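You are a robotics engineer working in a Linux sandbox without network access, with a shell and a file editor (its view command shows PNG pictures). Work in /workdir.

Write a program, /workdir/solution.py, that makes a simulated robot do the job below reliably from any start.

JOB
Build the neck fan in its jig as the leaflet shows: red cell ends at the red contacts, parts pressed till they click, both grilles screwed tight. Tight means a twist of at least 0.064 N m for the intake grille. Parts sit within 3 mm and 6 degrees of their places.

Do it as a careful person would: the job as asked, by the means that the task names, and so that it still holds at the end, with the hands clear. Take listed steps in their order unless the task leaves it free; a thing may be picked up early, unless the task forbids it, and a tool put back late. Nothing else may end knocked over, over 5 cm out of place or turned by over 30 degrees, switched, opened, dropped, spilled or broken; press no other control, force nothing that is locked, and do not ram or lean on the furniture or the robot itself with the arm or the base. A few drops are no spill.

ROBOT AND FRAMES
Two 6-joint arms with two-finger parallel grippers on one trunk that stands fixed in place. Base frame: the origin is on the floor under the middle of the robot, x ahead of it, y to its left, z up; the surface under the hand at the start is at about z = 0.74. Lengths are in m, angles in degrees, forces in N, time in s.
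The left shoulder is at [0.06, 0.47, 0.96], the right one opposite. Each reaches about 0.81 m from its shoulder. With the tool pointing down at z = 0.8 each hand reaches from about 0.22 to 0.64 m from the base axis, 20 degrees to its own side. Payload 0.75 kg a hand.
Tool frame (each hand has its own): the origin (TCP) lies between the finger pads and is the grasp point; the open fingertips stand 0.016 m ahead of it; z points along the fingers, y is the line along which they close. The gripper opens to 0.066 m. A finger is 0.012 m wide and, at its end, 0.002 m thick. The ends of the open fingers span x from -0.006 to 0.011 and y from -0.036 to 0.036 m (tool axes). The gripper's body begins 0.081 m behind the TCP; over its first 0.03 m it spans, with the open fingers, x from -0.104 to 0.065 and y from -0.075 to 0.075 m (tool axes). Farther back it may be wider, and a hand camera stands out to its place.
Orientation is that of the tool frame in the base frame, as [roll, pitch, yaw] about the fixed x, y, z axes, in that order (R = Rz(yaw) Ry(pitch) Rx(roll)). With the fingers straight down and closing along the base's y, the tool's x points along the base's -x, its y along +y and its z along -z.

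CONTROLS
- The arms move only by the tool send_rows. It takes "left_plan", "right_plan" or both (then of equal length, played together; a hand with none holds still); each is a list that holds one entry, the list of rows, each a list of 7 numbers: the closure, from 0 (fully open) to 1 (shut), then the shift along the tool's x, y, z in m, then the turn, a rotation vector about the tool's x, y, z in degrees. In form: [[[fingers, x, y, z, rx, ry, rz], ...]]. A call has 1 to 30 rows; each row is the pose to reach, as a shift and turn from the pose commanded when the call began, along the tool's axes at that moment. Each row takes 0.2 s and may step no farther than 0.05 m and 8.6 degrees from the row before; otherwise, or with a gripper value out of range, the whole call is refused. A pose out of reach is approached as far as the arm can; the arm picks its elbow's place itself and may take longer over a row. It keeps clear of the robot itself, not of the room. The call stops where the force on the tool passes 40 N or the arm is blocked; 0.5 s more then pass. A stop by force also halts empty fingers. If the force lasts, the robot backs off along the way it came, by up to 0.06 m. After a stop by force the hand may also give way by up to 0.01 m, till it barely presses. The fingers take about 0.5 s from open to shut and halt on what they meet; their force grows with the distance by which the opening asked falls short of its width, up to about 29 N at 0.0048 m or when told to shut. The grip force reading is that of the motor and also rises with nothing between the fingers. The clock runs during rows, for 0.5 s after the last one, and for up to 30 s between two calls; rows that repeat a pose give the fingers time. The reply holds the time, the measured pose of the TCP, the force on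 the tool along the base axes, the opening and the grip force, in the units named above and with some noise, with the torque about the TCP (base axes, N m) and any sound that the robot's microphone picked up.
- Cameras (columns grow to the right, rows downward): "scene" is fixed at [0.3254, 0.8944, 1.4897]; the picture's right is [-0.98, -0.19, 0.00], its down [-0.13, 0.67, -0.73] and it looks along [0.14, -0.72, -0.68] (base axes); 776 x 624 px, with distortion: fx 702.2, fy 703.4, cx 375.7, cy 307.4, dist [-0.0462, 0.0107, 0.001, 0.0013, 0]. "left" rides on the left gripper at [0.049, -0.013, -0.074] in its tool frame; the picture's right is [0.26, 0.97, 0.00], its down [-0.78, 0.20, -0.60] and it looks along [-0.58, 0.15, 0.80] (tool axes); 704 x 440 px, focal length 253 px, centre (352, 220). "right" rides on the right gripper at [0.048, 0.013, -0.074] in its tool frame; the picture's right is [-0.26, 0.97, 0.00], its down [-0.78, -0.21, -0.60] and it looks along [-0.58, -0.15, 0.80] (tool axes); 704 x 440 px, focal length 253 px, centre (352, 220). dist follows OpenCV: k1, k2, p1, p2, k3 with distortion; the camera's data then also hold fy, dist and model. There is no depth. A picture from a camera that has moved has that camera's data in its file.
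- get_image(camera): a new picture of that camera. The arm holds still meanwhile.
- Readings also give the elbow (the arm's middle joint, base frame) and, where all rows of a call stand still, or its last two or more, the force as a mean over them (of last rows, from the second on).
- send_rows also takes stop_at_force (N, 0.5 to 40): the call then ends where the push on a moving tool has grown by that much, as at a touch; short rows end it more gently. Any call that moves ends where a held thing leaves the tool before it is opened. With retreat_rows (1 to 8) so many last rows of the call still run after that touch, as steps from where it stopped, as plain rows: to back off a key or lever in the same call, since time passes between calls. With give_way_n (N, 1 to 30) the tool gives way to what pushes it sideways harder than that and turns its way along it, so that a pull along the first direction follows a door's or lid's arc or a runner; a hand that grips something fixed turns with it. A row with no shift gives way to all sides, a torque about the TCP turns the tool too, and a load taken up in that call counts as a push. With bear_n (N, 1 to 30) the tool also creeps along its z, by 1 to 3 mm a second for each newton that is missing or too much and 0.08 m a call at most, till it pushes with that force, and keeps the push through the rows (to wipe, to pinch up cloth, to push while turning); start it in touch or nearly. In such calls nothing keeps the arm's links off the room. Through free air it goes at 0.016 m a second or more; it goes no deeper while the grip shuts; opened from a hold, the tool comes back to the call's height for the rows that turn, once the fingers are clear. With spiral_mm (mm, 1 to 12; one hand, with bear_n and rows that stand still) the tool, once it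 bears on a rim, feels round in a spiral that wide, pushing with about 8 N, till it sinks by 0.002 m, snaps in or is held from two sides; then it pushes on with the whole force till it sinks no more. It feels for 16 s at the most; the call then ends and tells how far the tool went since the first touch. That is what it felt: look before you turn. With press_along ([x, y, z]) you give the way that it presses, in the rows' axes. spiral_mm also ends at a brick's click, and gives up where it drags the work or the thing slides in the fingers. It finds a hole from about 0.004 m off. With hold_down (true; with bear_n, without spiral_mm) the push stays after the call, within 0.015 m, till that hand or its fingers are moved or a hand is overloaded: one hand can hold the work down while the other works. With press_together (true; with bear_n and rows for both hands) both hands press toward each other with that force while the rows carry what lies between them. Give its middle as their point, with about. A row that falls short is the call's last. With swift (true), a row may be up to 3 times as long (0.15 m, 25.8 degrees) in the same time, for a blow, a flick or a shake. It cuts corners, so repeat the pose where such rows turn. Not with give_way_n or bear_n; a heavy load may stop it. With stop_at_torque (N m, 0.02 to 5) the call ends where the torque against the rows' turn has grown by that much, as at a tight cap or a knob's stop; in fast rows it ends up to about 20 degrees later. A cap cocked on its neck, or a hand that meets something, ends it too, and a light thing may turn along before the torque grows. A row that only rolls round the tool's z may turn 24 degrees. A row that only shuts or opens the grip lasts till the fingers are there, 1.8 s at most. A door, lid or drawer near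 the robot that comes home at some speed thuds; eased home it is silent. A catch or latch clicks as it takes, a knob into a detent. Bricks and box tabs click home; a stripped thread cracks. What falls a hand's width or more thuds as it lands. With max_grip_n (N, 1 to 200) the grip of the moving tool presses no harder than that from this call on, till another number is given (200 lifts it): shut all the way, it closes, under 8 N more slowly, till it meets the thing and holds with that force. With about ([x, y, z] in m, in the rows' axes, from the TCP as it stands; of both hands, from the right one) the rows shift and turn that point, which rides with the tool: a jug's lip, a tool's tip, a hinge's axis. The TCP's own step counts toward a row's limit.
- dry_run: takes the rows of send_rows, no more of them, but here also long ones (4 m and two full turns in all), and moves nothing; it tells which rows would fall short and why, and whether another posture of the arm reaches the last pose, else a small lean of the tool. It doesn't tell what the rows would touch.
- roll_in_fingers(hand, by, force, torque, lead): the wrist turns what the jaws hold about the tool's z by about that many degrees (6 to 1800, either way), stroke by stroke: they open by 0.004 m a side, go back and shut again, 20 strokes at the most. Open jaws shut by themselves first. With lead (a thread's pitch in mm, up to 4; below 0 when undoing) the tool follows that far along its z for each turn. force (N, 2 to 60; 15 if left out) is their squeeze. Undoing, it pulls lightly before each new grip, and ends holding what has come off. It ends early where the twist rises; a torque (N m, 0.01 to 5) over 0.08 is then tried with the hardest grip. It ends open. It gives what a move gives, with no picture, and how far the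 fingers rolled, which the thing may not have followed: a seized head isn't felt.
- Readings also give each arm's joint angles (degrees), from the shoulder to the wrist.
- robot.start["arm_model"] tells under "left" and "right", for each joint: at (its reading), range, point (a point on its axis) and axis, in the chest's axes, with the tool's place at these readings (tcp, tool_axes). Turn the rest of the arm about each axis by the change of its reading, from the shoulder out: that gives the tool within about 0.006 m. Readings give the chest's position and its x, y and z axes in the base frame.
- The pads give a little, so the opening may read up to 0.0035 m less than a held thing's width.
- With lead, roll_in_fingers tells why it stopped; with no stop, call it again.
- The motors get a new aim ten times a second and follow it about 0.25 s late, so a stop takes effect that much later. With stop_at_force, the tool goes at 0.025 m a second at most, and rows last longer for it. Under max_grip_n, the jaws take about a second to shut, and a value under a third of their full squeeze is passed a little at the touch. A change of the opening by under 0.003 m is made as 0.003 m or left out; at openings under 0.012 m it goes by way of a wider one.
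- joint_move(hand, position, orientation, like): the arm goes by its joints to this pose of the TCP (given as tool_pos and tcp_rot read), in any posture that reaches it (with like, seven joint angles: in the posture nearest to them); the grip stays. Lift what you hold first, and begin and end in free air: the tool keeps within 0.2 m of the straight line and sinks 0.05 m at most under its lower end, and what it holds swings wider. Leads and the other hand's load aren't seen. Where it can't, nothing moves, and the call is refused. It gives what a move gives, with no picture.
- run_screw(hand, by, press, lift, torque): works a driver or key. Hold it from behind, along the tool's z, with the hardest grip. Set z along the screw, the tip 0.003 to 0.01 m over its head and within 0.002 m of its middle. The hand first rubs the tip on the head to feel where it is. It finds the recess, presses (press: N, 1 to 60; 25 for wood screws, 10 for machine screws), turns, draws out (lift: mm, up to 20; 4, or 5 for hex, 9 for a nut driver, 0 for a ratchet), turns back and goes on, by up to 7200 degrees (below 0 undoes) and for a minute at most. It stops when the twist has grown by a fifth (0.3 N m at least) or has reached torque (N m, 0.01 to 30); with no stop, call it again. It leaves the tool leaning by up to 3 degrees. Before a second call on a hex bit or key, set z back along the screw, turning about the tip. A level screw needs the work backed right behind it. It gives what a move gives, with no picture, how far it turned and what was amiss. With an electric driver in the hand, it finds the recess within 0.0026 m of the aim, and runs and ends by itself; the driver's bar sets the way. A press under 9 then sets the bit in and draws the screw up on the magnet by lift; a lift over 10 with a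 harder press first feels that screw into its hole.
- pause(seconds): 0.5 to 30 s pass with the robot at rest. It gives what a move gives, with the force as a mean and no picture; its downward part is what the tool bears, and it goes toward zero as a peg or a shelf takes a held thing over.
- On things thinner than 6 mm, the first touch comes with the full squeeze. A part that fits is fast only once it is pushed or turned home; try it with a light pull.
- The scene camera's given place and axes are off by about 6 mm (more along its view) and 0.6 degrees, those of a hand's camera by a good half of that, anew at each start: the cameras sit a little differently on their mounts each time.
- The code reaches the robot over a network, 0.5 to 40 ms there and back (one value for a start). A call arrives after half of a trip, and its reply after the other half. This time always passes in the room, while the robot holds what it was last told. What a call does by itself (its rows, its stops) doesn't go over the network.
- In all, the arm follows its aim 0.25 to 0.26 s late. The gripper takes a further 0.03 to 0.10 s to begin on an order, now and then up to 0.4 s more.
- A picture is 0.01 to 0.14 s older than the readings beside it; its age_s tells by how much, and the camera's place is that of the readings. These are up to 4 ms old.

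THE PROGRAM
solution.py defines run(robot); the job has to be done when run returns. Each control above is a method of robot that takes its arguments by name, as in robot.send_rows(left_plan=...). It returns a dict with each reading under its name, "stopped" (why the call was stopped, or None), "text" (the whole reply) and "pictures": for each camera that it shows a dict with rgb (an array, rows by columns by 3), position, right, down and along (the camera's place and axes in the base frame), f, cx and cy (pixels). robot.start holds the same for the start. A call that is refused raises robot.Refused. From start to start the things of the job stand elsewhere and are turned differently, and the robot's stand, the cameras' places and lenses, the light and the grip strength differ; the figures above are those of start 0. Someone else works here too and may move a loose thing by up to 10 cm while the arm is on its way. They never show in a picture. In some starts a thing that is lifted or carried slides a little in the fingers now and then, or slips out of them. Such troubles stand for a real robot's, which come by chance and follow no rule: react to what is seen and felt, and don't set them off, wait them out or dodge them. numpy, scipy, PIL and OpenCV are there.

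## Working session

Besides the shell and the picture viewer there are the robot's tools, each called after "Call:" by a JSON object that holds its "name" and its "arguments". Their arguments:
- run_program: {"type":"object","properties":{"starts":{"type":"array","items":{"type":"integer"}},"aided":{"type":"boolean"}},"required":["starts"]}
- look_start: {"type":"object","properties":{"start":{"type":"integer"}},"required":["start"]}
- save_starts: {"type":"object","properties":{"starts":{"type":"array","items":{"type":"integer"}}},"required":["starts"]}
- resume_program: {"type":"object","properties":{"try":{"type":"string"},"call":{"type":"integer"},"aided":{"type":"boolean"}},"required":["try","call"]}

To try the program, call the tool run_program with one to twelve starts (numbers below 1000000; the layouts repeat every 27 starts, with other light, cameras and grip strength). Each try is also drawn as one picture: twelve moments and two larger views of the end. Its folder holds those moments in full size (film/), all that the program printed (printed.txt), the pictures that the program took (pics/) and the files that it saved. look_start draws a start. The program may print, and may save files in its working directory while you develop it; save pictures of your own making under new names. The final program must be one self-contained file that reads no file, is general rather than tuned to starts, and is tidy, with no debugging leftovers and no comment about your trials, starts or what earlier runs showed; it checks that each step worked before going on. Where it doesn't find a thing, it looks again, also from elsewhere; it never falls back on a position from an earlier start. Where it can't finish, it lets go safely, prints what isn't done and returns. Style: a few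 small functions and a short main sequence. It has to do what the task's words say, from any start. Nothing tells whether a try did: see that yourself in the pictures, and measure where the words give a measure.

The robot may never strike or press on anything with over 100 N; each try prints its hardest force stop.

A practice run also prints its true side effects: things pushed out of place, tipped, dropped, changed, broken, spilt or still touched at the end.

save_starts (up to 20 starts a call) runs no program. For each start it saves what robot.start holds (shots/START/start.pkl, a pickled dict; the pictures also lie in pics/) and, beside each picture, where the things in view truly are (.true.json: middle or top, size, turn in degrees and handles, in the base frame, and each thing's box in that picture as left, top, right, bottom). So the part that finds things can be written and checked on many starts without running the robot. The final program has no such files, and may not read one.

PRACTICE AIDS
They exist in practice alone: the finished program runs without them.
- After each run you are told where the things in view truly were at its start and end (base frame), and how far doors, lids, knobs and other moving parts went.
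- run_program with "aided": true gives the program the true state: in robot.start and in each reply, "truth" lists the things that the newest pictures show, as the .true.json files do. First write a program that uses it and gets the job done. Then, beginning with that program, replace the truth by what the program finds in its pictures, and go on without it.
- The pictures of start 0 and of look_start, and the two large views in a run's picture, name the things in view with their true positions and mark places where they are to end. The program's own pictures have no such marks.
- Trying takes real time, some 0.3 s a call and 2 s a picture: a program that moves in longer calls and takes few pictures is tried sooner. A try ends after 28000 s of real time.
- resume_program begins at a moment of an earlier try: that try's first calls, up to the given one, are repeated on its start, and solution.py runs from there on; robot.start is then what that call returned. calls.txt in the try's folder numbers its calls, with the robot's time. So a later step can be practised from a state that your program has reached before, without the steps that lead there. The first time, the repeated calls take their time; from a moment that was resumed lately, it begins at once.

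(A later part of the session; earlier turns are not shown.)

```bash
cd /workdir; cat src/c_vision.py src/d_arm.py
```

```text
# ---------------------------------------------------------------- fitting shapes to pictures

class View:
    """A picture, evened out in brightness, with the camera's pose as the arm's model gives it."""

    def __init__(self, picture, pose, hand):
        rgb = picture['rgb'].astype(np.float32)
        green = rgb[..., 1][rgb[..., 1] > 1.25 * rgb[..., 0] + 5]
        self.rgb = rgb * (np.clip(TABLE[1] / np.median(green), 0.7, 1.5) if green.size > 5000 else 1)
        self.f, self.centre = picture['f'], np.array([picture['cx'], picture['cy']]) - 0.5
        self.size, self.pose, self.hand = np.array(rgb.shape[1::-1]), pose, hand

    def project(self, points):
        return points[..., :2] / points[..., 2:] * self.f + self.centre

    def rays(self, uv):
        return np.concatenate([(uv - self.centre) / self.f, np.ones_like(uv[..., :1])], -1)

    def colours(self, uv):
        return cv2.remap(self.rgb, uv.astype(np.float32), None, cv2.INTER_LINEAR, borderMode=cv2.BORDER_REPLICATE)


def cast(view, scene, uv):
    """Depth and shaded colour that the scene (in the camera's frame) gives at these pixels."""
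    A, B, C = scene.faces.transpose(1, 0, 2)
    volume, corners = (A * np.cross(B, C)).sum(1), view.project(scene.faces)
    aside = (corners.max(1) < uv.min(0)).any(1) | (corners.min(1) > uv.max(0)).any(1)
    ahead = scene.faces[:, :, 2] > 0
    front = np.flatnonzero((volume < 0) & ahead.any(1) & ~(aside & ahead.all(1)))
    A, B, C, volume = A[front], B[front], C[front], volume[front]
    walls = [np.cross(P, Q).T.astype(np.float32) for P, Q in ((A, B), (B, C), (C, A))]
    shade = 0.55 + 0.45 * np.clip(unit(np.cross(B - A, C - A)) @ view.pose[2, :3], -0.3, 1)
    paint = np.r_[scene.colours[front] * shade[:, None], [TABLE]]
    rays, depth, face = view.rays(uv).astype(np.float32), np.full(len(uv), 2000.), np.full(len(uv), -1)
    for k in range(0, len(uv), 512):
        a, b, c = (rays[k:k + 512] @ wall for wall in walls)
        i, j = np.nonzero(np.maximum(np.maximum(a, b), c) <= 0)
        t = volume[j] / (a[i, j] + b[i, j] + c[i, j] - 1e-12)
        order = np.argsort(-t)
        depth[k + i[order]], face[k + i[order]] = t[order], j[order]
    return depth, paint[face]


def visible_edges(view, shape, T, others, count):
    """Points on the edges that the shape shows at T: own coordinates, pixels, normals, contrasts."""
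    seen = shape.at(T)
    facing = (seen.sides * seen.edges[:, :1]).sum(2) < 0
    live = np.flatnonzero(np.where(seen.sharp, facing.any(1), facing[:, 0] != facing[:, 1]))
    a, b = shape.edges[live, 0], shape.edges[live, 1]
    length = norm(b - a, axis=1) * view.f / np.maximum(norm(seen.edges[live].mean(1), axis=1), 30)
    total = np.cumsum(length)
    marks = np.arange(0, total[-1], max(1.0, total[-1] / count))
    k = np.searchsorted(total, marks)
    own = a[k] + (b - a)[k] * ((total[k] - marks) / length[k])[:, None]
    points = apply(T, own)
    uv = view.project(points)
    normal = unit((view.project(apply(T, own + 0.01 * unit(b - a)[k])) - uv)[:, ::-1] * [1, -1])
    ok = (points[:, 2] > 15) & (uv > 3).all(1) & (uv < view.size - 4).all(1)
    own, z, uv, normal = own[ok], points[ok, 2], uv[ok], normal[ok]
    if not ok.any():
        return own, uv, normal, own
    depth, paint = cast(view, seen + others if others else seen, np.r_[uv, uv + normal, uv - normal])
    depth, (_, outer, inner) = depth.reshape(3, -1), paint.reshape(3, -1, 3)
    ok = (depth[0] > z - 0.4) & (depth[1:].min(0) > z - 6) & (norm(outer - inner, axis=1) > 25)
    return own[ok], uv[ok], normal[ok], (outer - inner)[ok]


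def colour_steps(view, uv, normal, contrast, reach):
    """Places and strengths of the steps along the normals whose colours change the expected way."""
    s = np.arange(-reach - 1, reach + 1.1, 0.5)
    grid, side = uv[:, None] + s[:, None] * normal[:, None], normal[:, None, ::-1] * [1, -1]
    line = sum(view.colours(grid + k * side) for k in (-1, 0, 1)) / 3
    slope = line[:, 3:] - line[:, :-3]
    along = (slope * unit(contrast)[:, None]).sum(2)
    power = along - 0.5 * np.sqrt(np.maximum((slope ** 2).sum(2) - along ** 2, 0))
    a, b, c = power[:, :-2], power[:, 1:-1], power[:, 2:]
    peak = (b >= a) & (b > c) & (b > 5)
    strength = np.where(peak, b, 0)
    where = s[2:-3] + 0.25 + np.where(peak, 0.25 * (c - a) / (2 * b - a - c + 1e-6), 0)
    return where, strength / (strength.max(1, keepdims=True) + 20)


def nearest_step(where, strength, at, sigma):
    weight = strength ** 2 * np.exp(-0.5 * ((where - at[:, None]) / sigma) ** 2)
    total = weight.sum(1) + 1e-9
    return (weight * where).sum(1) / total - at, total / (total + 0.06)


def fit(view, shape, frame, spread, others=None, reaches=(8, 3), count=400, start=np.eye(4)):
    """Moves the shape from the given frame (world) until its edges meet those of the picture.

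    spread holds the doubt in each of the frame's six freedoms; a seventh unknown is how far bright
    areas bleed into dark ones. Returns the new frame, the share of edges met and the covariance.
    """
    origin, move, bleed = inv(view.pose) @ frame, start, 0
    others = sum(S for S in (view.hand, others and others.at(inv(view.pose))) if S)
    info = prior = np.diag(1 / np.square([*spread, 0.3]))
    for reach in reaches:
        own, uv, normal, contrast = visible_edges(view, shape, origin @ move, others, count)
        if len(own) < 12:
            return frame @ move, 0, inv(prior)[:6, :6]
        where, strength = colour_steps(view, uv, normal, contrast, reach)
        trust, darkward = np.minimum(norm(contrast, axis=1) / 120, 1), np.clip(contrast.sum(1) / -250, -1, 1)
        for sigma in np.geomspace(reach / 2, max(reach / 8, 0.6), 8):
            T = origin @ move
            points = apply(T, own)
            at = ((view.project(points) - uv) * normal).sum(1) + bleed * darkward
            miss, met = nearest_step(where, strength, at, sigma)
            pull = np.c_[normal, -(normal * points[:, :2]).sum(1) / points[:, 2]] * view.f / points[:, 2:] @ T[:3, :3]
            J = np.c_[pull, np.radians(np.cross(own, pull)), darkward]
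            W = J.T * met * trust / sigma ** 2 * min(0.5, 100 / len(own))
            info = W @ J + prior
            step = np.linalg.solve(info, W @ miss - prior @ [*to_twist(move), bleed])
            move, bleed = move @ from_twist(step[:6]), bleed + step[6]
    return frame @ move, (met * trust).sum() / trust.sum(), inv(info)[:6, :6]


def covered(view, shape):
    """The pixels that the fingers and the given shape (world) cover, with a margin."""
    u, v = np.meshgrid(*(np.arange(1.5, n, 4) for n in view.size))
    scene = view.hand + shape.at(inv(view.pose)) if shape else view.hand
    mask = cast(view, scene, np.c_[u.ravel(), v.ravel()])[0].reshape(u.shape) < 2000
    return cv2.resize(cv2.dilate(np.uint8(mask), np.ones((3, 3))), view.size, interpolation=cv2.INTER_NEAREST) > 0


def search(view, shape, span, hidden, centre, radius):
    """(score, pose) wherever the flattened picture is like the shape from above, turned within the span of angles."""
    points = shape.faces.reshape(-1, 3)
    low, high, height = points.min(0)[:2] - 5, points.max(0)[:2] + 5, min(0.8 * points[:, 2].max(), 16)
    cell = np.clip(max(high - low) / 60, 1.25, 4)
    count = np.ceil((high - low) / cell).astype(int)
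    template = cv2.resize(from_above(shape, low, low + count * cell, cell / 3)[1].copy(), count, interpolation=cv2.INTER_AREA)
    image = np.where(hidden[..., None], np.float32(TABLE), view.rgb)
    half = int((radius + max(high - low) / 2) / cell)
    grain = np.float32(np.indices((2 * half, 2 * half, 3)).sum(0) % 2 * 16 - 8)
    K = np.array([[view.f, 0, view.centre[0]], [0, view.f, view.centre[1]], [0, 0, 1]])
    found = []
    for yaw in np.arange(0, max(span, 1), np.clip(1100 / max(high - low), 6, 20)):
        plane = shift(*centre) @ turn(2, yaw - span / 2) @ shift(-half * cell, -half * cell)
        H = K @ (inv(view.pose) @ plane @ shift(z=height))[:3, [0, 1, 3]] * [cell, cell, 1]
        flat = cv2.warpPerspective(image, H, (2 * half, 2 * half), flags=cv2.INTER_LINEAR | cv2.WARP_INVERSE_MAP, borderValue=TABLE)
        score = cv2.matchTemplate(flat + grain, template, cv2.TM_CCOEFF_NORMED)
        for j, i in np.argwhere((score > 0.4) & (score >= cv2.dilate(score, np.ones((15, 15))))):
            found.append((score[j, i], plane @ shift(*((np.array([i, j]) - 0.5) * cell - low))))
    best = []
    for score, pose in sorted(found, key=lambda item: -item[0]):
        if len(best) < 4 and all(apart(pose, other) > 20 for _, other in best):
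            best.append((score, pose))
    return best


def likeness(view, shape, others=None):
    """How well the picture's colours agree with a shape (world): 1 if alike, 0 if it shows only the ground."""
    seen = shape.at(inv(view.pose))
    corners = view.project(seen.faces.reshape(-1, 3))
    low, high = np.clip(corners.min(0) - 4, 0, view.size - 1), np.clip(corners.max(0) + 4, 0, view.size - 1)
    uv = np.dstack(np.meshgrid(*np.linspace(low, high, 40).T)).reshape(-1, 2)
    (depth, paint), colours = cast(view, seen, uv), view.colours(uv[None])[0]
    behind, ground = cast(view, view.hand + others.at(inv(view.pose)) if others else view.hand, uv)
    on, off = depth < behind, (depth >= 2000) & (behind >= 2000)
    bias = np.median(colours[off], 0) - TABLE if off.sum() > 50 else 0
    found, wanted = (colours - ground - bias * (behind >= 2000)[:, None])[on], (paint - ground)[on]
    return 2 * (found * wanted).sum() / ((found ** 2).sum() + (wanted ** 2).sum() + 1)


def slot_share(view, pose):
    """About 0.85 if the opening at a cover's narrow end is a slot across it, about 0.5 if it is round."""
    grid = np.dstack(np.meshgrid(*[np.arange(-9, 9.1, 0.5)] * 2, [18.3])).reshape(37, 37, 3)
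    light = view.colours(view.project(apply(inv(view.pose) @ pose @ shift(119.4), grid))).sum(2)
    moments = cv2.moments(np.maximum(light.min() + 0.55 * (np.median(light) - light.min()) - light, 0))
    return moments['mu02'] / (moments['mu02'] + moments['mu20'] + 1e-9)


def detect(view, name, hidden, centre, radius):
    """(score, name, pose) for whatever looks like such a part on the table."""
    kind, found = KINDS[name], []
    for rest in kind.rests:
        shape = kind.shape.at(rest)
        for score, place in search(view, shape, 360 if lean(rest) > 45 else kind.period, hidden, centre, radius):
            place, quality, _ = fit(view, shape, place, [5, 5, 1, 0.5, 0.5, 8 if kind.period else 0.1], JIG, (5, 3), 150)
            if 'cover' in name and (slot_share(view, place) > 0.66) != (name == 'socket cover'):
                quality /= 2
            found.append((score * quality * likeness(view, shape.at(place), JIG), name, place @ rest))
    return found


def mosaic(views):
    """The table as one picture from far above, put together from the views; black where none shows it."""
    top = View({'rgb': np.zeros((350, 275, 3)), 'f': 2500, 'cx': 125, 'cy': 175}, shift(z=1e4) @ turn(0, 180), None)
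    ground, layers = apply(top.pose, 1e4 * top.rays(np.dstack(np.meshgrid(*map(np.arange, top.size))))), []
    for view in views:
        points = apply(inv(view.pose), ground)
        uv = view.project(points).astype(np.float32)
        hidden = cv2.remap(np.uint8(covered(view, None)), uv, None, cv2.INTER_NEAREST, borderValue=1)
        hidden |= (points[..., 2] < 50) | (norm(points, axis=2) > 700)
        layers.append(np.ma.masked_array(view.colours(uv), np.dstack([hidden] * 3)))
    top.rgb = np.ma.median(np.ma.stack(layers), 0).filled(0).astype(np.float32)
    return top


# ---------------------------------------------------------------- the arms

SIGN = {'left': -1, 'right': 1}
MOUNT = {'left': shift(48.5, -13, -74) @ turn(2, 75.17) @ turn(0, -36.63),
         'right': shift(48.5, 13, -74) @ turn(2, 104.83) @ turn(0, -36.63)}
TABLE_Z = 740
STIFFNESS = np.array([300, 300, 300, 50, 50, 10])  # N m per radian
PARKED = np.array([15, -10, 115, 0, 75, 15])
LOWEST, HIGHEST = np.array([-170, -100, 20, -170, 14, -168]), np.array([170, 69, 170, 170, 122, 168])


class Trouble(Exception):
    """A step that did not work."""


def forward(side, q):
    """The tool's pose for six joint angles."""
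    s = SIGN[side]
    arm = shift(60, -470 * s, 220) @ turn(2, s * q[0]) @ turn(1, q[1]) @ shift(60, 0, 300) @ turn(1, q[2] - 90)
    return arm @ shift(300) @ turn(0, s * q[3]) @ turn(1, q[4]) @ turn(0, s * q[5]) @ shift(199.7) @ turn(1, 90)


def inverse(side, T):
    """The joint angles for a pose or an array of poses; beyond its reach the elbow's angle is 11."""
    s, upper = SIGN[side], np.hypot(60, 300)
    x, y, z = np.moveaxis(T[..., :3, 3] - 199.7 * T[..., :3, 2] - [60, -470 * s, 220], -1, 0)
    bend = np.arccos(np.clip((x * x + y * y + z * z - upper ** 2 - 300 ** 2) / (600 * upper), -1, 1))
    swing, crank = np.degrees(np.arctan2(y, x)), np.degrees(np.arctan(0.2))
    lift = np.degrees(np.arctan2(np.hypot(x, y), z) - np.arctan2(300 * np.sin(bend), upper + 300 * np.cos(bend))) - crank
    elbow = np.degrees(bend) + crank
    W = turn(1, 90 - lift - elbow) @ turn(2, -swing) @ T @ turn(1, -90)
    wrist = np.degrees([s * np.arctan2(W[..., 1, 0], -W[..., 2, 0]), np.arccos(np.clip(W[..., 0, 0], -1, 1)),
                        s * np.arctan2(W[..., 0, 1], W[..., 0, 2])])
    return np.stack([s * swing, lift, elbow, *wrist], -1)


class Arm:
    """One arm. Its poses are true ones in the world: the readings, corrected by what its camera saw."""

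    DOUBT = np.array([1, 1.5, 1.5, 2.5, 2.5, 2.5, 30, 30, 2, 0.2, 0.2, 5, 0.5, 0.5, 0.5, 0.2, 0.2, 0.2])

    def __init__(self, robot, side):
        self.robot, self.side, self.closure, self.drags, self.clicked = robot, side, 0.0, [], False
        self.load = self.width = self.grip = self.pinched = None
        self.mount, self.stand, self.errors, self.sightings = MOUNT[side], shift(-420, -60), np.zeros(18), []
        self.read(robot.start)

    def read(self, reply):
        T = shift(*np.multiply(reply[self.side + '_tool_pos'], 1000) - [0, 0, TABLE_Z])
        T[:3, :3] = Rotation.from_euler('xyz', reply[self.side + '_tcp_rot'], degrees=True).as_matrix()
        self.q, self.opening = inverse(self.side, T), 1000 * reply[self.side + '_gripper_width']
        self.force, self.moment, self.reply = np.array(reply[self.side + '_force']), np.array(reply[self.side + '_moment']), reply
        self.clicked |= 'snap' in reply['text']
        if self.load and self.opening < max(self.width - 4, self.width / 2):
            self.load.pose, self.load.lost, self.load = level(self.tool @ inv(self.grip)), True, None
            raise Trouble('it slipped out of the fingers')

    def take(self, part, pose):
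        """Notes that the fingers have closed on a part at this pose."""
        self.load, self.width = part, self.opening
        self.grip = self.pinched = inv(pose) @ self.tool

    @property
    def pressure(self):
        """The upward force, beyond what the joints' friction showed while the tool was sinking freely."""
        return self.force[2] - np.median(self.drags[-5:] or [3])

    def model(self, q, errors):
        """The errors are six joint offsets, a twist of the arm's stand and a twist of its hand."""
        return from_twist(errors[6:12]) @ self.stand @ forward(self.side, (q + errors[:6]).T) @ from_twist(errors[12:])

    @property
    def tool(self):
        return self.model(self.q, self.errors)

    def joints(self, T):
        before, after = from_twist(self.errors[6:12]) @ self.stand, from_twist(self.errors[12:])
        return inverse(self.side, inv(before) @ T @ inv(after)) - self.errors[:6]

    def reaches(self, T):
        q = self.joints(T)
        return ((q > LOWEST) & (q < HIGHEST)).all(-1)

    def learn(self, q, camera, covariance):
        """Adds a measured camera pose and fits the arm's errors to all of them."""
        floor = np.diag(np.square([0.5, 0.5, 0.5, 0.15, 0.15, 0.15]))
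        self.sightings.append((q, camera, np.linalg.cholesky(inv(4 * covariance + floor)).T))
        qs, cameras, weights = map(np.array, zip(*self.sightings))

        def misses(errors):
            miss = to_twist(cameras @ inv(self.model(qs, errors) @ self.mount))
            return np.r_[(weights @ miss[..., None]).ravel(), errors / self.DOUBT]
        self.errors = least_squares(misses, self.errors, loss='soft_l1', f_scale=2, xtol=1e-4, ftol=1e-4).x

    def view(self, picture, q, opening):
        return View(picture, self.model(q, self.errors) @ self.mount, finger_shape(opening).at(inv(self.mount)))

    def photograph(self):
        reply = self.robot.get_image(camera=self.side)
        return reply['pictures'][self.side], self.q, self.opening

    def find_mount(self):
        """Measures where the camera sits from where it sees the fingertips."""
        upright = turn(0, 180)
        view = View(self.photograph()[0], upright @ MOUNT[self.side], None)
        tool, quality, _ = fit(view, finger_shape(self.opening), upright, [3, 3, 3, 0.2, 0.2, 0.2], reaches=(30, 10, 4, 3))
        self.mount = inv(tool) @ view.pose
        return quality > 0.75

    def aim(self, target, distance, yaw, tilt):
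        """The tool pose from which the target shows in the clear upper part of the picture."""
        T = turn(2, yaw) @ turn(1, -tilt) @ DOWN
        return shift(*(target - apply(T @ self.mount, distance * unit(np.array([0, -0.4, 1]))))) @ T

    def rows(self, moves, **options):
        plan = [[self.closure, *(np.divide(move, [1000, 1000, 1000, 1, 1, 1])).tolist()] for move in moves]
        height = self.tool[2, 3]
        self.read(self.robot.send_rows(**{self.side + '_plan': [plan]}, **options))
        if self.tool[2, 3] < height - 1.5 and self.pressure < 6:
            self.drags.append(self.force[2])

    def open_to(self, opening, **options):
        self.closure = float(np.clip(1 - opening / 66, 0, 1))
        self.rows(np.zeros((3, 6)), **options)

    def swing(self, q):
        """Goes to these joint angles, through free air."""
        goal, self.drags = forward(self.side, q), []
        try:
            self.read(self.robot.joint_move(hand=self.side, position=((goal[:3, 3] + [0, 0, TABLE_Z]) / 1000).tolist(),
                                            orientation=Rotation.from_matrix(goal[:3, :3]).as_euler('xyz', degrees=True).tolist(),
                                            like=np.insert(q, 2, 0).tolist()))
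        except self.robot.Refused as refusal:
            log('REFUSED', self.q, q, str(refusal)[:200])
            self.follow(np.linspace(self.q, q, 31)[1:])

    def follow(self, path, **options):
        """Moves through these joint angles."""
        self.rows(to_twist(inv(forward(self.side, self.q)) @ forward(self.side, path.T)), **options)

    def change(self, angles, count=2):
        """Adds these joint angles to the commanded ones."""
        move = to_twist(inv(forward(self.side, self.q)) @ forward(self.side, self.q + angles))
        self.rows(np.linspace(0, move, count + 1)[1:])

    def step(self, T):
        """Makes good the way from where the tool is to T."""
        self.change(self.joints(T) - self.q, min(int(norm((T - self.tool)[:3, 3]) / 4 + norm(self.joints(T) - self.q)) + 2, 30))

    def creep(self, T, drop):
        """Sinks a little and steers the fingertips over T. The big joints stick, so only the wrist steers."""
        steering = np.eye(6)[[1, 3, 4, 5]]
        poses = np.r_[self.model(self.q + steering, self.errors), [T]] @ TIP
        here = self.tool @ TIP
        *effects, miss = np.c_[poses[:, :3, 3] - here[:3, 3], to_twist(poses @ inv(here))[:, 5]]
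        self.change(np.linalg.solve(np.transpose(effects), [*0.7 * miss[:2], -drop, 0.5 * miss[3]]) @ steering)

    def wind(self, axis, angle, **options):
        """Turns the hand clockwise round an upright axis."""
        poses = shift(*axis) @ turn(2, np.linspace(0, -angle, int(angle / 8.2) + 2)[1:]) @ shift(*-axis) @ self.tool
        self.follow(self.joints(poses), **options)

    def miss(self, T):
        """Where the fingertips are, counted from where they would be at T."""
        return ((self.tool - T) @ TIP)[:3, 3]

    def push(self, force):
        """Adds this much downward force at the fingertips, by asking of each joint what that force would bend it."""
        levers = ((self.model(self.q + np.eye(6), self.errors) - self.tool) @ TIP)[:, 2, 3] * np.degrees(0.001)
        self.change(np.degrees(-force * levers / STIFFNESS), 2 + int(abs(force) / 4))

    def ease(self):
        if self.pressure > 3:
            self.push(1 - self.pressure)

    def bear(self, force, rows=8, **options):
        """Presses straight down."""
        self.rows(np.zeros((rows, 6)), bear_n=force, press_along=(-self.tool[2, :3]).tolist(), **options)
```

```bash
cd /workdir; cat src/e_bench.py src/f_survey.py
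```

```text
# ---------------------------------------------------------------- the bench and the ways across it

HOVER = 65  # the height from which the hand comes down
PLAY, SLACK = 10, 7  # how much wider than a part the fingers open, to pick it up and to let it go
TOUCH = 4.5  # the force that counts as a touch
SURE = 0.36  # the score above which a find needs no closer look
LEGS = 10  # how often a part may be picked up
CLOCKWISE = turn(2, np.arange(0, -360, -10))
Leg = collections.namedtuple('Leg', 'arm source grip width target final')


class Part:
    def __init__(self, name, *place):
        self.name, self.kind, self.goal = name, KINDS[name], shift(*place)
        self.pose, self.lost, self.fitted = None, True, False

    @property
    def shape(self):
        return self.kind.shape.at(self.pose)


class Relief:
    """The heights of whatever stands on the table, grown sideways by 1, 6 and 15 mm."""

    LOW, HIGH = np.array([-550, -750]), np.array([650, 750])

    def __init__(self, shape):
        heights = from_above(shape, self.LOW, self.HIGH, 1)[0].copy()
        self.fine, self.near, self.wide = (cv2.dilate(heights, np.ones((2 * r + 1, 2 * r + 1))) for r in (1, 6, 15))

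    def gap(self, heights, points):
        """The least height of each set of points above the relief."""
        i, j = np.moveaxis(np.clip(points[..., :2] - self.LOW, 0, self.HIGH - self.LOW - 1).astype(int), -1, 0)
        return (points[..., 2] - heights[j, i]).min(-1)


def strain(arm, poses, opening, relief):
    """How awkward each of these tool poses is to come down to; infinite if out of reach or obstructed."""
    q, cost = arm.joints(poses), np.full(poses.shape[:-2], np.inf)
    ok = arm.reaches(poses) & arm.reaches(shift(z=HOVER) @ poses)
    T, (tips, body) = poses[ok], hand_points(opening)
    room, tips = relief.gap(relief.wide, apply(T, body)), apply(T, tips)
    gaze = np.degrees(np.arccos(-T[:, 2, :3] @ unit(TIP[:3, 3] - arm.mount[:3, 3])))
    stretch = np.maximum((q[ok][:, [1, 2, 4]] - [60, 55, 32]) / [4, -20, -10], 0)
    posture = (lean(T) / 25) ** 2 + (gaze / 55) ** 4 + (stretch ** 2).sum(1) + (q[ok][:, 5] / 160) ** 4
    crowding = 1.5 * (relief.gap(relief.near, tips) < 0) + np.clip(1 - room / 25, 0, 1)
    cost[ok] = np.where((relief.gap(relief.fine, tips) > 0.3) & (room > 5), posture + crowding, np.inf)
    return cost


def cheapest(arms, kind, sources, targets, onward, relief, care):
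    """For each source pose, the cost of the best leg to any target plus its onward cost; and that leg for the first."""
    costs, best = np.full(len(sources), np.inf), None
    near = np.argsort(onward)[:300]
    ends, awry = targets[near, None] @ kind.spins, np.r_[[0] * len(kind.spins), 3 + np.abs(kind.skews) / 6]
    for arm, (grip, width) in itertools.product(arms, kind.holds):
        pinch = shift(*(grip @ TIP)[:3, 3])
        starts = sources[:, None] @ np.r_[kind.spins, pinch @ turn(2, kind.skews) @ inv(pinch)]
        if not arm.reaches(starts @ grip).any():
            continue
        placing = care * strain(arm, ends @ grip, width + SLACK, relief) + onward[near, None] + 2 * (width < 6)
        if placing.min() < costs.max():
            picking = 0.5 * strain(arm, starts @ grip, width + PLAY, relief) + awry
            if picking[0].min() + placing.min() < costs[0]:
                best = Leg(arm, starts[0, picking[0].argmin()], grip, width, ends.reshape(-1, 4, 4)[placing.argmin()], len(targets) == 1)
            costs = np.minimum(costs, picking.min(1) + placing.min())
    return costs, best


class Bench:
    def __init__(self, robot):
        self.arms = [Arm(robot, side) for side in SIGN]
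        self.parts = [Part(*step) for step in STEPS]
        self.furniture, self.top = JIG, None
        self.offsets = itertools.cycle([(0, 0), (60, -90), (-50, 80), (70, 70), (-40, -80)])

    def relief(self, without=None):
        return Relief(sum([self.furniture, SHELL] + [p.shape for p in self.parts if p.pose is not None and p is not without]))

    def assembly(self):
        return sum([SHELL] + [p.shape for p in self.parts if p.fitted])

    def spots(self, kind, period, relief):
        """Poses on the table in which a part has room around it."""
        red, green, blue = np.moveaxis(self.top.rgb, -1, 0)
        bare = cv2.morphologyEx(np.uint8((green > red + 10) & (green > blue - 5)), cv2.MORPH_CLOSE, np.ones((5, 5)))
        places = np.array([shift(x, y) @ turn(2, yaw) for x in range(-175, 200, 50) for y in range(-400, 401, 50)
                           for yaw in range(0, period or 1, 45)])
        points = kind.shape.faces.reshape(-1, 3) * [1, 1, 0]
        low, high = points.min(0) - 14, points.max(0) + 14
        ground = apply(places, [(x, y, 0) for x in np.linspace(low[0], high[0], 9) for y in np.linspace(low[1], high[1], 5)])
        u, v = np.moveaxis(self.top.project(apply(inv(self.top.pose), ground)).astype(int), -1, 0)
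        return places[(relief.gap(relief.wide, ground) >= 0) & bare[v, u].all(1)]

    def avoid(self, spot):
        u, v = self.top.project(apply(inv(self.top.pose), spot[:3, 3])).astype(int)
        self.top.rgb[v - 10:v + 10, u - 10:u + 10] = 0

    def route(self, part):
        """The next leg of the part's best way: straight to its place, or by way of free spots on the table."""
        relief, toppled = self.relief(without=part), lean(part.pose) > 45
        spots = self.spots(part.kind, 360 if toppled else part.kind.period, relief)
        targets, onward, legs = part.goal[None], np.zeros(1), []
        stages = [(part.kind, part.kind.rests[-1])] * 2 + ([(RIGHTING, TOPPLED), (LYING, TOPPLED)] if toppled else [(part.kind, part.kind.rests[-1])])
        for k, (kind, rest) in enumerate(stages):
            costs, leg = cheapest(self.arms, kind, np.r_[[part.pose], spots @ rest], spots @ kind.rests[-1] if k else targets,
                                  onward, relief, 0.5 if k else 1)
            legs.append((costs[0], leg))
            onward = np.minimum(costs[1:] + 1.5, onward if k and kind is part.kind else np.inf)
            if min(cost for cost, _ in legs) <= onward.min():
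                break
        cost, leg = min(legs, key=lambda item: item[0])
        if leg is None:
            raise Trouble('no hand can take it to its place')
        self.cost = cost  #dev
        return leg

    def travel(self, arm, goal):
        """Goes to these joint angles by the most direct way that clears everything; the other arm stands aside."""
        for other in self.arms:
            if other is not arm and np.abs(other.q - PARKED).max() > 10:
                self.travel_alone(other, PARKED)
        self.travel_alone(arm, goal)

    def travel_alone(self, arm, goal):
        relief, points = self.relief(without=arm.load), np.concatenate(hand_points(arm.opening))[::2]
        if arm.load:
            points = np.r_[points, apply(inv(arm.grip), arm.load.kind.shape.faces.mean(1))]

        def room(path):
            qs = np.concatenate([np.linspace(a, b, 25) for a, b in zip([arm.q] + path, path)])
            return min(relief.gap(relief.wide, apply(arm.model(qs, arm.errors), points)).min(), 18)
        ends = np.array([arm.q, goal])
        raised = [arm.joints(shift(z=z) @ arm.model(ends, arm.errors)).clip(LOWEST, HIGHEST) for z in (30, 80)]
        tucked = np.where([1, 0, 0, 1, 0, 1], ends, PARKED)
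        for q in max(([*way, goal] for way in [[], *raised, tucked]), key=room):
            for stage in np.linspace(arm.q, q, int(np.abs(q - arm.q).max() / 60) + 2)[1:]:
                arm.swing(stage)

    def look_at(self, arm, target, distance=310, yaws=range(-60, 61, 20)):
        """A shot of a point from the handiest pose, or None if the arm cannot get it into view."""
        poses = np.array([arm.aim(np.array(target), distance, yaw, tilt) for yaw in yaws for tilt in (-15, 0, 15, 30)])
        cost = strain(arm, shift(z=-40) @ poses, 66, self.relief())
        if cost.min() < np.inf:
            self.travel(arm, arm.joints(poses[cost.argmin()]))
            return arm.photograph()


# ---------------------------------------------------------------- looking around

def sight_jig(arm, shot):
    """Looks for the jig in a shot, and corrects the arm's model by it."""
    view, jig = arm.view(*shot), JIG + SHELL
    guesses = [np.eye(4)] + [pose for _, pose in search(view, jig, 360, covered(view, None), (80, 0), 260)[:2]]
    frame, quality, covariance = max((fit(view, jig, guess, [20, 20, 10, 4, 4, 4], reaches=(20, 10, 4, 3), count=800)
                                      for guess in guesses), key=lambda result: result[1])
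    if quality > 0.72:
        if not arm.sightings:
            arm.stand = inv(level(frame)) @ arm.stand
        arm.learn(shot[1], inv(frame) @ view.pose, covariance)


def calibrate(bench, arm):
    """Finds the jig and takes it in from several sides; returns the shots."""
    shots, s = [], SIGN[arm.side]
    for x, y in ((40, 0), (40, 150), (40, -150), (-60, 0), (120, 0)):
        if not arm.sightings:
            shots.append(bench.look_at(arm, (x, y, 0), 350, [20 * s]))
            if shots[-1]:
                sight_jig(arm, shots[-1])
    for x, yaw, distance in ((70, 0, 330), (70, 70, 270), (70, -50, 270), (60, 30, 220), (100, 100, 330), (40, -20, 250)):
        if 0 < len(arm.sightings) < 5:
            shots.append(bench.look_at(arm, (x, -20 * s, 0), distance, [yaw * s]))
            if shots[-1]:
                sight_jig(arm, shots[-1])
    if len(arm.sightings) < 2:
        raise Trouble('the jig was not found')
    return [arm.view(*shot) for shot in shots if shot]


def find_furniture(bench, views):
    """The jig, the robot's trunk and the leaflet."""
    top, foot = mosaic(views), patch(oblong(60, 420, 30), 0, WHITE) + patch(oblong(110, 470, 5), -0.02, TABLE)
    guesses = [pose for _, pose in search(top, foot, 96, top.rgb.max(2) == 0, (330, 0), 150)[:2]]
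    fits = [fit(view, LEAFLET, guess, [15, 15, 0.5, 0.1, 0.1, 4], reaches=(15, 6, 3)) for view in views for guess in guesses]
    sure = [(np.trace(covariance) / quality ** 8, k) for k, (_, quality, covariance) in enumerate(fits) if quality > 0.7]
    leaflet = [fits[min(sure)[1]][0]] if sure else guesses
    return sum([JIG, prism(oblong(300, 1300, 15), 0, 95, DARK).at(bench.arms[0].stand)] + [LEAFLET.at(pose) for pose in leaflet])


def overlaps(name, pose, other_name, other_pose):
    """Whether two finds are too close to be two things."""
    a, b = (apply(T, KINDS[n].shape.faces.mean(1)[::3])[:, :2] for n, T in ((name, pose), (other_name, other_pose)))
    return any(cv2.pointPolygonTest(cv2.convexHull(np.float32(p)), q.mean(0).tolist(), True) > -3 for p, q in ((a, b), (b, a)))


def finds_in(bench, view, names, centre=None, radius=280):
    """Whatever the view shows of these kinds of part, within the arms' reach."""
    if centre is None:
        ray = view.pose[:3, :3] @ [0, -0.3, 1]
        centre = (view.pose[:3, 3] - ray * view.pose[2, 3] / ray[2])[:2]
    hidden = covered(view, bench.furniture)
    return [find for name in names for find in detect(view, name, hidden, centre, radius)
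            if find[0] > 0.05 and abs(find[2][1, 3] - bench.arms[0].stand[1, 3]) < 640]


def distinct(finds, known):
    """The best find at each place, best first, apart from the places of the known parts."""
    kept = [(1, part.name, part.pose) for part in known]
    for find in sorted(finds, key=lambda find: -find[0] - KINDS[find[1]].radius / 1000):
        if not any(overlaps(*find[1:], *other[1:]) for other in kept):
            kept.append(find)
    return kept[len(known):]


def look_closer(bench, name, pose, distance=190):
    """What the nearer arm finds of this kind around a doubtful place."""
    for arm in sorted(bench.arms, key=lambda arm: apart(pose, arm.stand @ shift(60, -470 * SIGN[arm.side]))):
        shot = bench.look_at(arm, pose[:3, 3], distance, range(-120, 121, 20))
        if shot:
            return finds_in(bench, arm.view(*shot), [name], pose[:2, 3], 120)
    return []


def survey(bench, views=()):
    """Looks over the whole table, each time from other places, and gives a pose to each part that is lost."""
    views, missing, known = list(views), [p for p in bench.parts if p.lost], [p for p in bench.parts if not p.lost]
    names, (dx, dy) = list(dict.fromkeys(part.name for part in missing)), next(bench.offsets)
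    for arm in sorted(bench.arms, key=lambda arm: -np.abs(arm.q - PARKED).max()):
        for x, y in ((-140, 110), (0, 220), (170, 230), (200, 420), (40, 420), (-120, 380)):
            shot = bench.look_at(arm, (x + dx, -(y + dy) * SIGN[arm.side], 0))
            views += [arm.view(*shot)] if shot else []
    bench.top = bench.top or mosaic(views)
    finds = [find for view in views for find in finds_in(bench, view, names)]
    for name in names:
        parts = [part for part in missing if part.name == name]
        for score, _, pose in [find for find in distinct(finds, known) if find[1] == name][:len(parts) + 5]:
            if score < SURE and sum(find[0] > SURE and find[1] == name for find in distinct(finds, known)) < len(parts):
                finds += look_closer(bench, name, pose)
        poses = [pose for score, other, pose in distinct(finds, known) if other == name and score > 0.2][:len(parts)]
        for part, pose in zip(parts, sorted(poses, key=lambda pose: -pose[1, 3])):
            part.pose, part.lost = pose, False
            log('found', name, to_twist(pose)[[0, 1, 2, 5]], [round(f[0], 2) for f in finds if f[2] is pose])


def relocate(bench, part):
    """Looks for a part around where it last was, and then all over the table."""
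    known = [other for other in bench.parts if not other.lost]
    for distance in (250, 190) if part.pose is not None else ():
        finds = distinct(look_closer(bench, part.name, part.pose, distance), known)
        log('  relocate', [(round(f[0], 2), f[2][:3, 3]) for f in finds])
        if finds and finds[0][0] > SURE:
            part.pose, part.lost = finds[0][2], False
            return
    survey(bench)
    if part.lost:
        for other in bench.parts:
            other.lost = not other.fitted
        raise Trouble('it was not found')


def get_bearings(bench):
    for arm in bench.arms:
        arm.swing(PARKED)
    views = []
    for arm in bench.arms:
        for swing in (0, 25, 50):
            if arm.find_mount():
                break
            arm.swing(PARKED + [swing, 10, -10, 0, 0, 0])
        arm.stand = bench.arms[0].stand
        views += calibrate(bench, arm)
    bench.furniture = find_furniture(bench, views)
    survey(bench, views)
```

```bash
cd /workdir; cat src/g_work.py; cat dev/build.py; ls dev; ls
```

```text
# ---------------------------------------------------------------- picking up and setting down

def lower(arm, T, height=0, tolerance=1.0):
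    """Comes down to this height above a pose, or till it touches, and returns the height reached.

    It never corrects upward, as the shoulder has wide play when it reverses.
    """
    for above in (28, 16, 10):
        if arm.miss(T)[2] > height + above + 4 and arm.pressure < TOUCH:
            arm.step(shift(z=height + above) @ T)
    trace = []  #dev
    for _ in range(30):
        *aside, above = arm.miss(shift(z=height) @ T)
        trace.append(f'{norm(aside):.1f}/{above:.1f}/{arm.pressure:.0f}')  #dev
        if arm.pressure > TOUCH or (above < 0.8 and norm(aside) < tolerance):
            break
        arm.creep(T, np.clip(0.7 * above, 0, 3) if norm(aside) < tolerance + 0.35 * above else 0)
    log('   lower', height, *trace, 'drag', arm.force[2] - arm.pressure)
    return arm.miss(T)[2]


def rise(arm, height=HOVER):
    start = arm.tool
    for above in (6, 14, height):
        arm.step(shift(z=above) @ start)


def sight_part(bench, arm, part, doubt):
    """Measures a loose part again from close by."""
    view, ground = arm.view(*arm.photograph()), shift(*part.pose[:2, 3])
    shape, others = part.shape.at(inv(ground)), JIG + bench.assembly()
    frame, quality, _ = fit(view, shape, ground, [doubt, doubt, 1.5, 0.5, 0.5, 6 if part.kind.period else 0.1], others, (3 * doubt, 4, 3))
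    log('  sight', quality, likeness(view, shape.at(frame), others), to_twist(inv(ground) @ frame))
    snap(view, [shape.at(frame)], frame[:3, 3], text=f'sight {quality:.2f}')
    if quality * likeness(view, shape.at(frame), others) < 0.25:
        part.lost = True
        raise Trouble('it is not where it was')
    part.pose = frame @ inv(ground) @ part.pose


def pick(bench, part, leg):
    arm, grip, relief = leg.arm, inv(part.pose) @ leg.source @ leg.grip, bench.relief(without=part)

    def room(opening):
        return relief.gap(relief.near, apply(part.pose @ grip, hand_points(opening)[0]))
    arm.open_to(66)
    bench.travel(arm, arm.joints(shift(z=HOVER) @ part.pose @ grip))
    sight_part(bench, arm, part, 5)
    lower(arm, part.pose @ grip, 7 + max(part.shape.faces[..., 2].max() - (part.pose @ grip @ TIP)[2, 3], -room(66)), 3)
    sight_part(bench, arm, part, 2)
    arm.open_to(leg.width + PLAY * (2 if room(leg.width + 2 * PLAY) > 0 else 1))
    if lower(arm, part.pose @ grip, 0.5) > 3.5:
        raise Trouble('the fingers met something on the way down')
    pose = part.pose @ grip @ inv(leg.grip)
    arm.open_to(0)
    log('  closed', arm.opening, leg.width, arm.reply[arm.side + '_finger_force'])
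    if not max(leg.width - 4.5, 0.5) < arm.opening < 1.15 * leg.width + 2:
        raise Trouble('the fingers did not get it')
    arm.take(part, pose)
    rise(arm)


def sight_load(arm, view, others):
    """Measures how the part sits in the fingers, where it may have slid or swivelled."""
    pinch, shape = arm.tool @ TIP, arm.load.kind.shape.at(inv(arm.pinched @ TIP))
    last = inv(TIP) @ inv(arm.grip) @ arm.pinched @ TIP
    frame, quality, _ = fit(view, shape, pinch, [1, 0.5, 0.7, 1, 2, 2], others, (8, 4, 3), start=last)
    slid, better, _ = fit(view, shape, pinch, [4, 0.7, 4, 2, 10, 10], others, (24, 12, 6, 3), start=last)
    log('  load', quality, to_twist(inv(pinch) @ frame), 'wide', better, to_twist(inv(pinch) @ slid), arm.opening)
    arm.grip = arm.pinched @ TIP @ inv(slid if better > quality + 0.1 else frame) @ arm.tool
    if better > quality + 0.1:
        arm.pinched = arm.grip


def let_go(arm):
    opening, arm.load = arm.opening + SLACK + 1, None
    arm.ease()
    arm.open_to(opening)
    rise(arm)


def set_down(bench, arm, target):
    part = arm.load
    bench.travel(arm, arm.joints(shift(z=HOVER) @ target @ arm.grip))
    sight_load(arm, arm.view(*arm.photograph()), JIG)
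    if lower(arm, target @ arm.grip, -8, 3) > 7:
        bench.avoid(target)
        raise Trouble('the spot for it is taken')
    pose = arm.tool @ inv(arm.grip)
    log('  down', to_twist(pose), arm.force)
    let_go(arm)
    part.pose = pose if lean(pose) > 45 else level(pose) @ part.kind.rests[-1]


def free_hand(bench, arm):
    """Gets a hand clear of the work; what it holds goes to a free spot on the table."""
    if arm.load:
        arm.ease()
        rise(arm)
        kind, relief = arm.load.kind, bench.relief(without=arm.load)
        spots = bench.spots(kind, 360, relief) @ kind.rests[0 if lean(arm.tool @ inv(arm.grip)) > 45 else -1]
        set_down(bench, arm, spots[strain(arm, spots @ arm.grip, arm.opening + SLACK, relief).argmin()])
    elif (arm.tool @ TIP)[2, 3] < HOVER:
        let_go(arm)


# ---------------------------------------------------------------- putting together

def sight_shell(bench, arm, view, guess=None):
    """The shell's pose as this arm sees it from here."""
    others = JIG + arm.load.kind.shape.at(arm.tool @ inv(arm.grip)) if arm.load else JIG
    guess, spread = (np.eye(4), [2.5, 2.5, 2, 0.6, 0.6, 0.8]) if guess is None else (guess, [1.2, 1.2, 1.2, 0.4, 0.4, 0.4])
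    frame, quality, covariance = fit(view, bench.assembly(), guess, spread, others, (10, 4, 3), 900)
    log('  shell', quality, to_twist(frame), np.sqrt(np.diag(covariance))[:3])
    return frame


def align(bench, arm, shell=None):
    """Measures both the held part and the shell in one picture; returns the shell's pose."""
    view = arm.view(*arm.photograph())
    sight_load(arm, view, JIG + bench.assembly())
    shell = sight_shell(bench, arm, view, shell)
    snap(view, [arm.load.kind.shape.at(arm.tool @ inv(arm.grip)), bench.assembly().at(shell)], (arm.tool @ TIP)[:3, 3], 110, 2, 'align')
    return shell


def feel_in(arm, pose):
    """Feels round for the fit for as long as that gains depth; returns the height that is left."""
    for _ in range(3):
        height = arm.miss(pose)[2]
        if height < 1.5 or arm.clicked:
            break
        arm.bear(9, spiral_mm=3)
        log('  spiral', arm.miss(pose), arm.force)
        if arm.miss(pose)[2] > height - 4:
            break
    return arm.miss(pose)[2]


def set_in(bench, arm, target):
    """Guides the held part down into its place; returns the shell's pose."""
    fitting = FITTINGS[arm.load.name]
    bench.travel(arm, arm.joints(shift(z=HOVER) @ target @ arm.grip))
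    for _ in range(3):
        shell, arm.clicked = align(bench, arm), False
        for gate in fitting.gates:
            lower(arm, shell @ target @ arm.grip, gate + 7, 3)
            shell = align(bench, arm, shell)
            lower(arm, shell @ target @ arm.grip, gate + 1.5, 0.7)
        lower(arm, shell @ target @ arm.grip, -5, 3)
        log('  touch', arm.miss(shell @ target @ arm.grip), arm.force)
        if feel_in(arm, shell @ target @ arm.grip) < fitting.give or arm.clicked:
            return shell
        arm.ease()
        rise(arm)
    raise Trouble('it does not go in')


def press(arm, limit=27):
    """Presses harder and harder, till there is a click."""
    start = arm.tool  #dev
    trace = []  #dev
    for _ in range(14):
        if not arm.clicked and arm.pressure < limit:
            arm.push(3)
            trace.append(f'{norm(arm.miss(start)[:2]):.1f}/{arm.miss(start)[2]:.1f}/{norm(arm.force[:2]):.0f}/{arm.pressure:.0f}')  #dev
    log('  press', *trace, arm.clicked)
    return arm.clicked


def press_home(bench, part):
    """Presses a part that lies in its place with the fingertips."""
    x, z, opening = FITTINGS[part.name].top
    poses = part.goal @ np.array([hold(x, 0, z + 1, yaw, tilt) for yaw in range(0, 360, 15) for tilt in TILTS])
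    costs = np.array([strain(arm, poses, opening, bench.relief(without=part)) for arm in bench.arms])
    if costs.min() == np.inf:
        return False
    side, best = np.unravel_index(costs.argmin(), costs.shape)
    arm, pose = bench.arms[side], poses[best]
    bench.travel(arm, arm.joints(shift(z=HOVER) @ pose))
    shell, arm.clicked = sight_shell(bench, arm, arm.view(*arm.photograph())), False
    arm.open_to(opening)
    lower(arm, shell @ pose, 8)
    if lower(arm, shell @ pose, -6, 2) < 7:
        press(arm, 30)
    arm.ease()
    rise(arm)
    return arm.clicked


def snap_in(bench, part, arm, pose):
    """Presses the held part till it clicks, with the fingertips if it slides in the grip."""
    if not press(arm):
        arm.ease()
        arm.bear(9, spiral_mm=3)
        log('  spiral', arm.miss(pose), arm.force)
        press(arm)
    let_go(arm)
    part.pose = part.goal
    if not arm.clicked and not press_home(bench, part):
        raise Trouble('it does not click')


def lay_on(bench, part, arm):
    """Presses the pad down on its pegs, and checks that it stays there."""
    press(arm, 15)
    let_go(arm)
    part.pose = part.goal
    view = arm.view(*arm.photograph())
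    shell = sight_shell(bench, arm, view)
    frame, quality, _ = fit(view, part.kind.shape, shell @ part.goal, [3, 3, 3, 2, 2, 3], bench.assembly().at(shell), (12, 4, 3))
    log('  lies', quality, to_twist(inv(shell @ part.goal) @ frame))
    if quality < 0.4 or np.abs(to_twist(inv(shell @ part.goal) @ frame)).max() > 4:
        raise Trouble('it does not lie on its pegs')


def free_turn(arm, poses, relief):
    """How far each of these tool poses, 10 degrees apart clockwise, can be turned on."""
    cost = strain(arm, poses, 66, relief)
    free = np.tile(cost < max(6, cost.min() + 4), 2)
    return np.array([10 * (np.cumprod(free[k:k + 18]).sum() - 1) for k in range(36)])


def best_stroke(bench, part, relief):
    """The arm, the tool's pose and the angle for the handiest stroke round the grille."""
    strokes = []
    for arm, (grip, _) in itertools.product(bench.arms, part.kind.holds):
        poses = part.goal @ CLOCKWISE @ grip
        angles = free_turn(arm, poses, relief)
        merit = angles - 2 * lean(poses) - 3 * np.minimum(strain(arm, poses, 66, relief), 12)
        strokes.append((merit.max(), arm, poses[merit.argmax()], angles[merit.argmax()]))
    return max(strokes, key=lambda stroke: stroke[0])[1:]


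def twist_tight(arm, axis, angle):
    """One stroke; whether the thread came to its stop and bore a firm twist."""
    start = arm.tool  #dev
    arm.wind(axis, max(angle, 5), stop_at_torque=0.1)
    log('  stroke', angle, 'did', to_twist(arm.tool @ inv(start))[5], arm.q, (arm.tool @ TIP)[:3, 3], arm.opening, arm.force, arm.moment, (arm.reply['stopped'] or '')[:50])
    for _ in range(5 if arm.reply['stopped'] else 0):
        arm.wind(axis, 2.5)
        log('     twist', arm.moment, to_twist(arm.tool @ inv(start))[5], arm.opening)
        if arm.moment[2] > 0.3:
            return True
    return False


def screw(bench, part, arm, shell):
    """Turns the held grille down its thread, stroke by stroke, till it is tight."""
    relief, axis = bench.relief(without=part), part.goal[:3, 3]
    angle = free_turn(arm, shift(*axis) @ CLOCKWISE @ shift(*-axis) @ arm.tool, relief)[0]
    turner, start, stroke = best_stroke(bench, part, relief)
    arm.load, part.pose = None, part.goal
    for _ in range(1800 // max(stroke, 40)):
        tight = twist_tight(arm, apply(shell, axis), angle)
        arm.open_to(66)
        rise(arm, 25)
        if tight:
            return
        arm, angle = turner, stroke
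        arm.open_to(66)
        bench.travel(arm, arm.joints(shift(z=35) @ start))
        shell = sight_shell(bench, arm, arm.view(*arm.photograph()))
        lower(arm, shell @ start, 1.5)
        arm.open_to(0)
        log('  regrip', (arm.tool @ TIP)[:3, 3], arm.opening)
    raise Trouble('it does not get tight')


def mount(bench, part, leg):
    shell = set_in(bench, leg.arm, leg.target)
    if part.name == 'grille':
        screw(bench, part, leg.arm, shell)
    elif part.name == 'pad':
        lay_on(bench, part, leg.arm)
    else:
        snap_in(bench, part, leg.arm, shell @ leg.target @ leg.arm.grip)
    part.fitted = True


# ---------------------------------------------------------------- the job

def advance(bench, part):
    """Takes a part one leg farther: to a handier spot, or into its place."""
    for arm in bench.arms:
        free_hand(bench, arm)
    if part.lost:
        relocate(bench, part)
    leg = bench.route(part)
    log('==', part.name, leg.arm.side, 'FINAL' if leg.final else 'to', leg.target[:2, 3], 'from', part.pose[:3, 3], 'lean', lean(leg.source @ leg.grip), lean(leg.target @ leg.grip), 'width', leg.width, 't', leg.arm.reply['t'])
    pick(bench, part, leg)
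    if leg.final:
        mount(bench, part, leg)
    else:
        set_down(bench, leg.arm, leg.target)


def install(bench, part):
    for _ in range(LEGS):
        checkpoint(bench, f'{bench.parts.index(part):02d}')
        try:
            advance(bench, part)
        except Trouble as trouble:
            print(f'{part.name}: {trouble}')
        if part.fitted:
            return
    raise Trouble(f'the {part.name} could not be fitted')


def withdraw(bench):
    for arm in bench.arms:
        try:
            free_hand(bench, arm)
        except Trouble:
            let_go(arm)
        bench.travel_alone(arm, PARKED)


def run(robot):
    bench = Bench(robot)
    try:
        get_bearings(bench)
        for part in bench.parts:
            install(bench, part)
    except Trouble as trouble:
        print(f'Stopped: {trouble}.')
    withdraw(bench)
    undone = [part.name for part in bench.parts if not part.fitted]
    print('Not done: ' + ', '.join(undone) if undone else 'The neck fan is built.')
"""build.py experiment.py [checkpoint]"""
import sys,glob,base64
s=''.join(open(f).read() for f in sorted(glob.glob('/workdir/src/[a-y]_*.py')))
s+=open('/workdir/dev/harness.py').read()
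if len(sys.argv)>2:
    f=sorted(glob.glob(sys.argv[2]))[-1]; n=int(f[:-4].split('_')[-1]); print(f,n)
    s+=f'\nBLOB={base64.b64encode(open(f,"rb").read())!r}\nCALL={n}\n'
else: s+='\nBLOB=None\nCALL=0\n'
s+=open(sys.argv[1]).read()
compile(s,'solution.py','exec'); open('/workdir/solution.py','w').write(s)
base.py
build.py
cams.pkl
crop.py
ed.py
empty.py
exp_servo.py
exp_survey.py
f1.py
f2.py
f3.py
f4.py
f5.py
finger1.pkl
finger2.pkl
geo.py
harness.py
kin.py
l1.py
l2.py
last.sh
ld.py
leaflets.pkl
lib.py
m1.py
m2.py
m3.py
m4.py
m5.py
m6.py
m7.py
mont.py
p1.py
parts1.py
plot.py
q1.py
q2.py
q3.py
rp.py
s1.py
shell1.pkl
shell2.pkl
shell3.pkl
shell4.pkl
sm.py
snaps.py
t1.py
t10.py
t11.py
t2.py
t3.py
t4.py
t5.py
t6.py
t7.py
t8.py
t9.py
tools.py
tr.py
v1.py
x1.py
x2.py
x3.py
x4.py
x5.py
x6.py
x7.py
x8.py
dev
pics
runs
shots
solution.py
src
start0
tab.py
v
```

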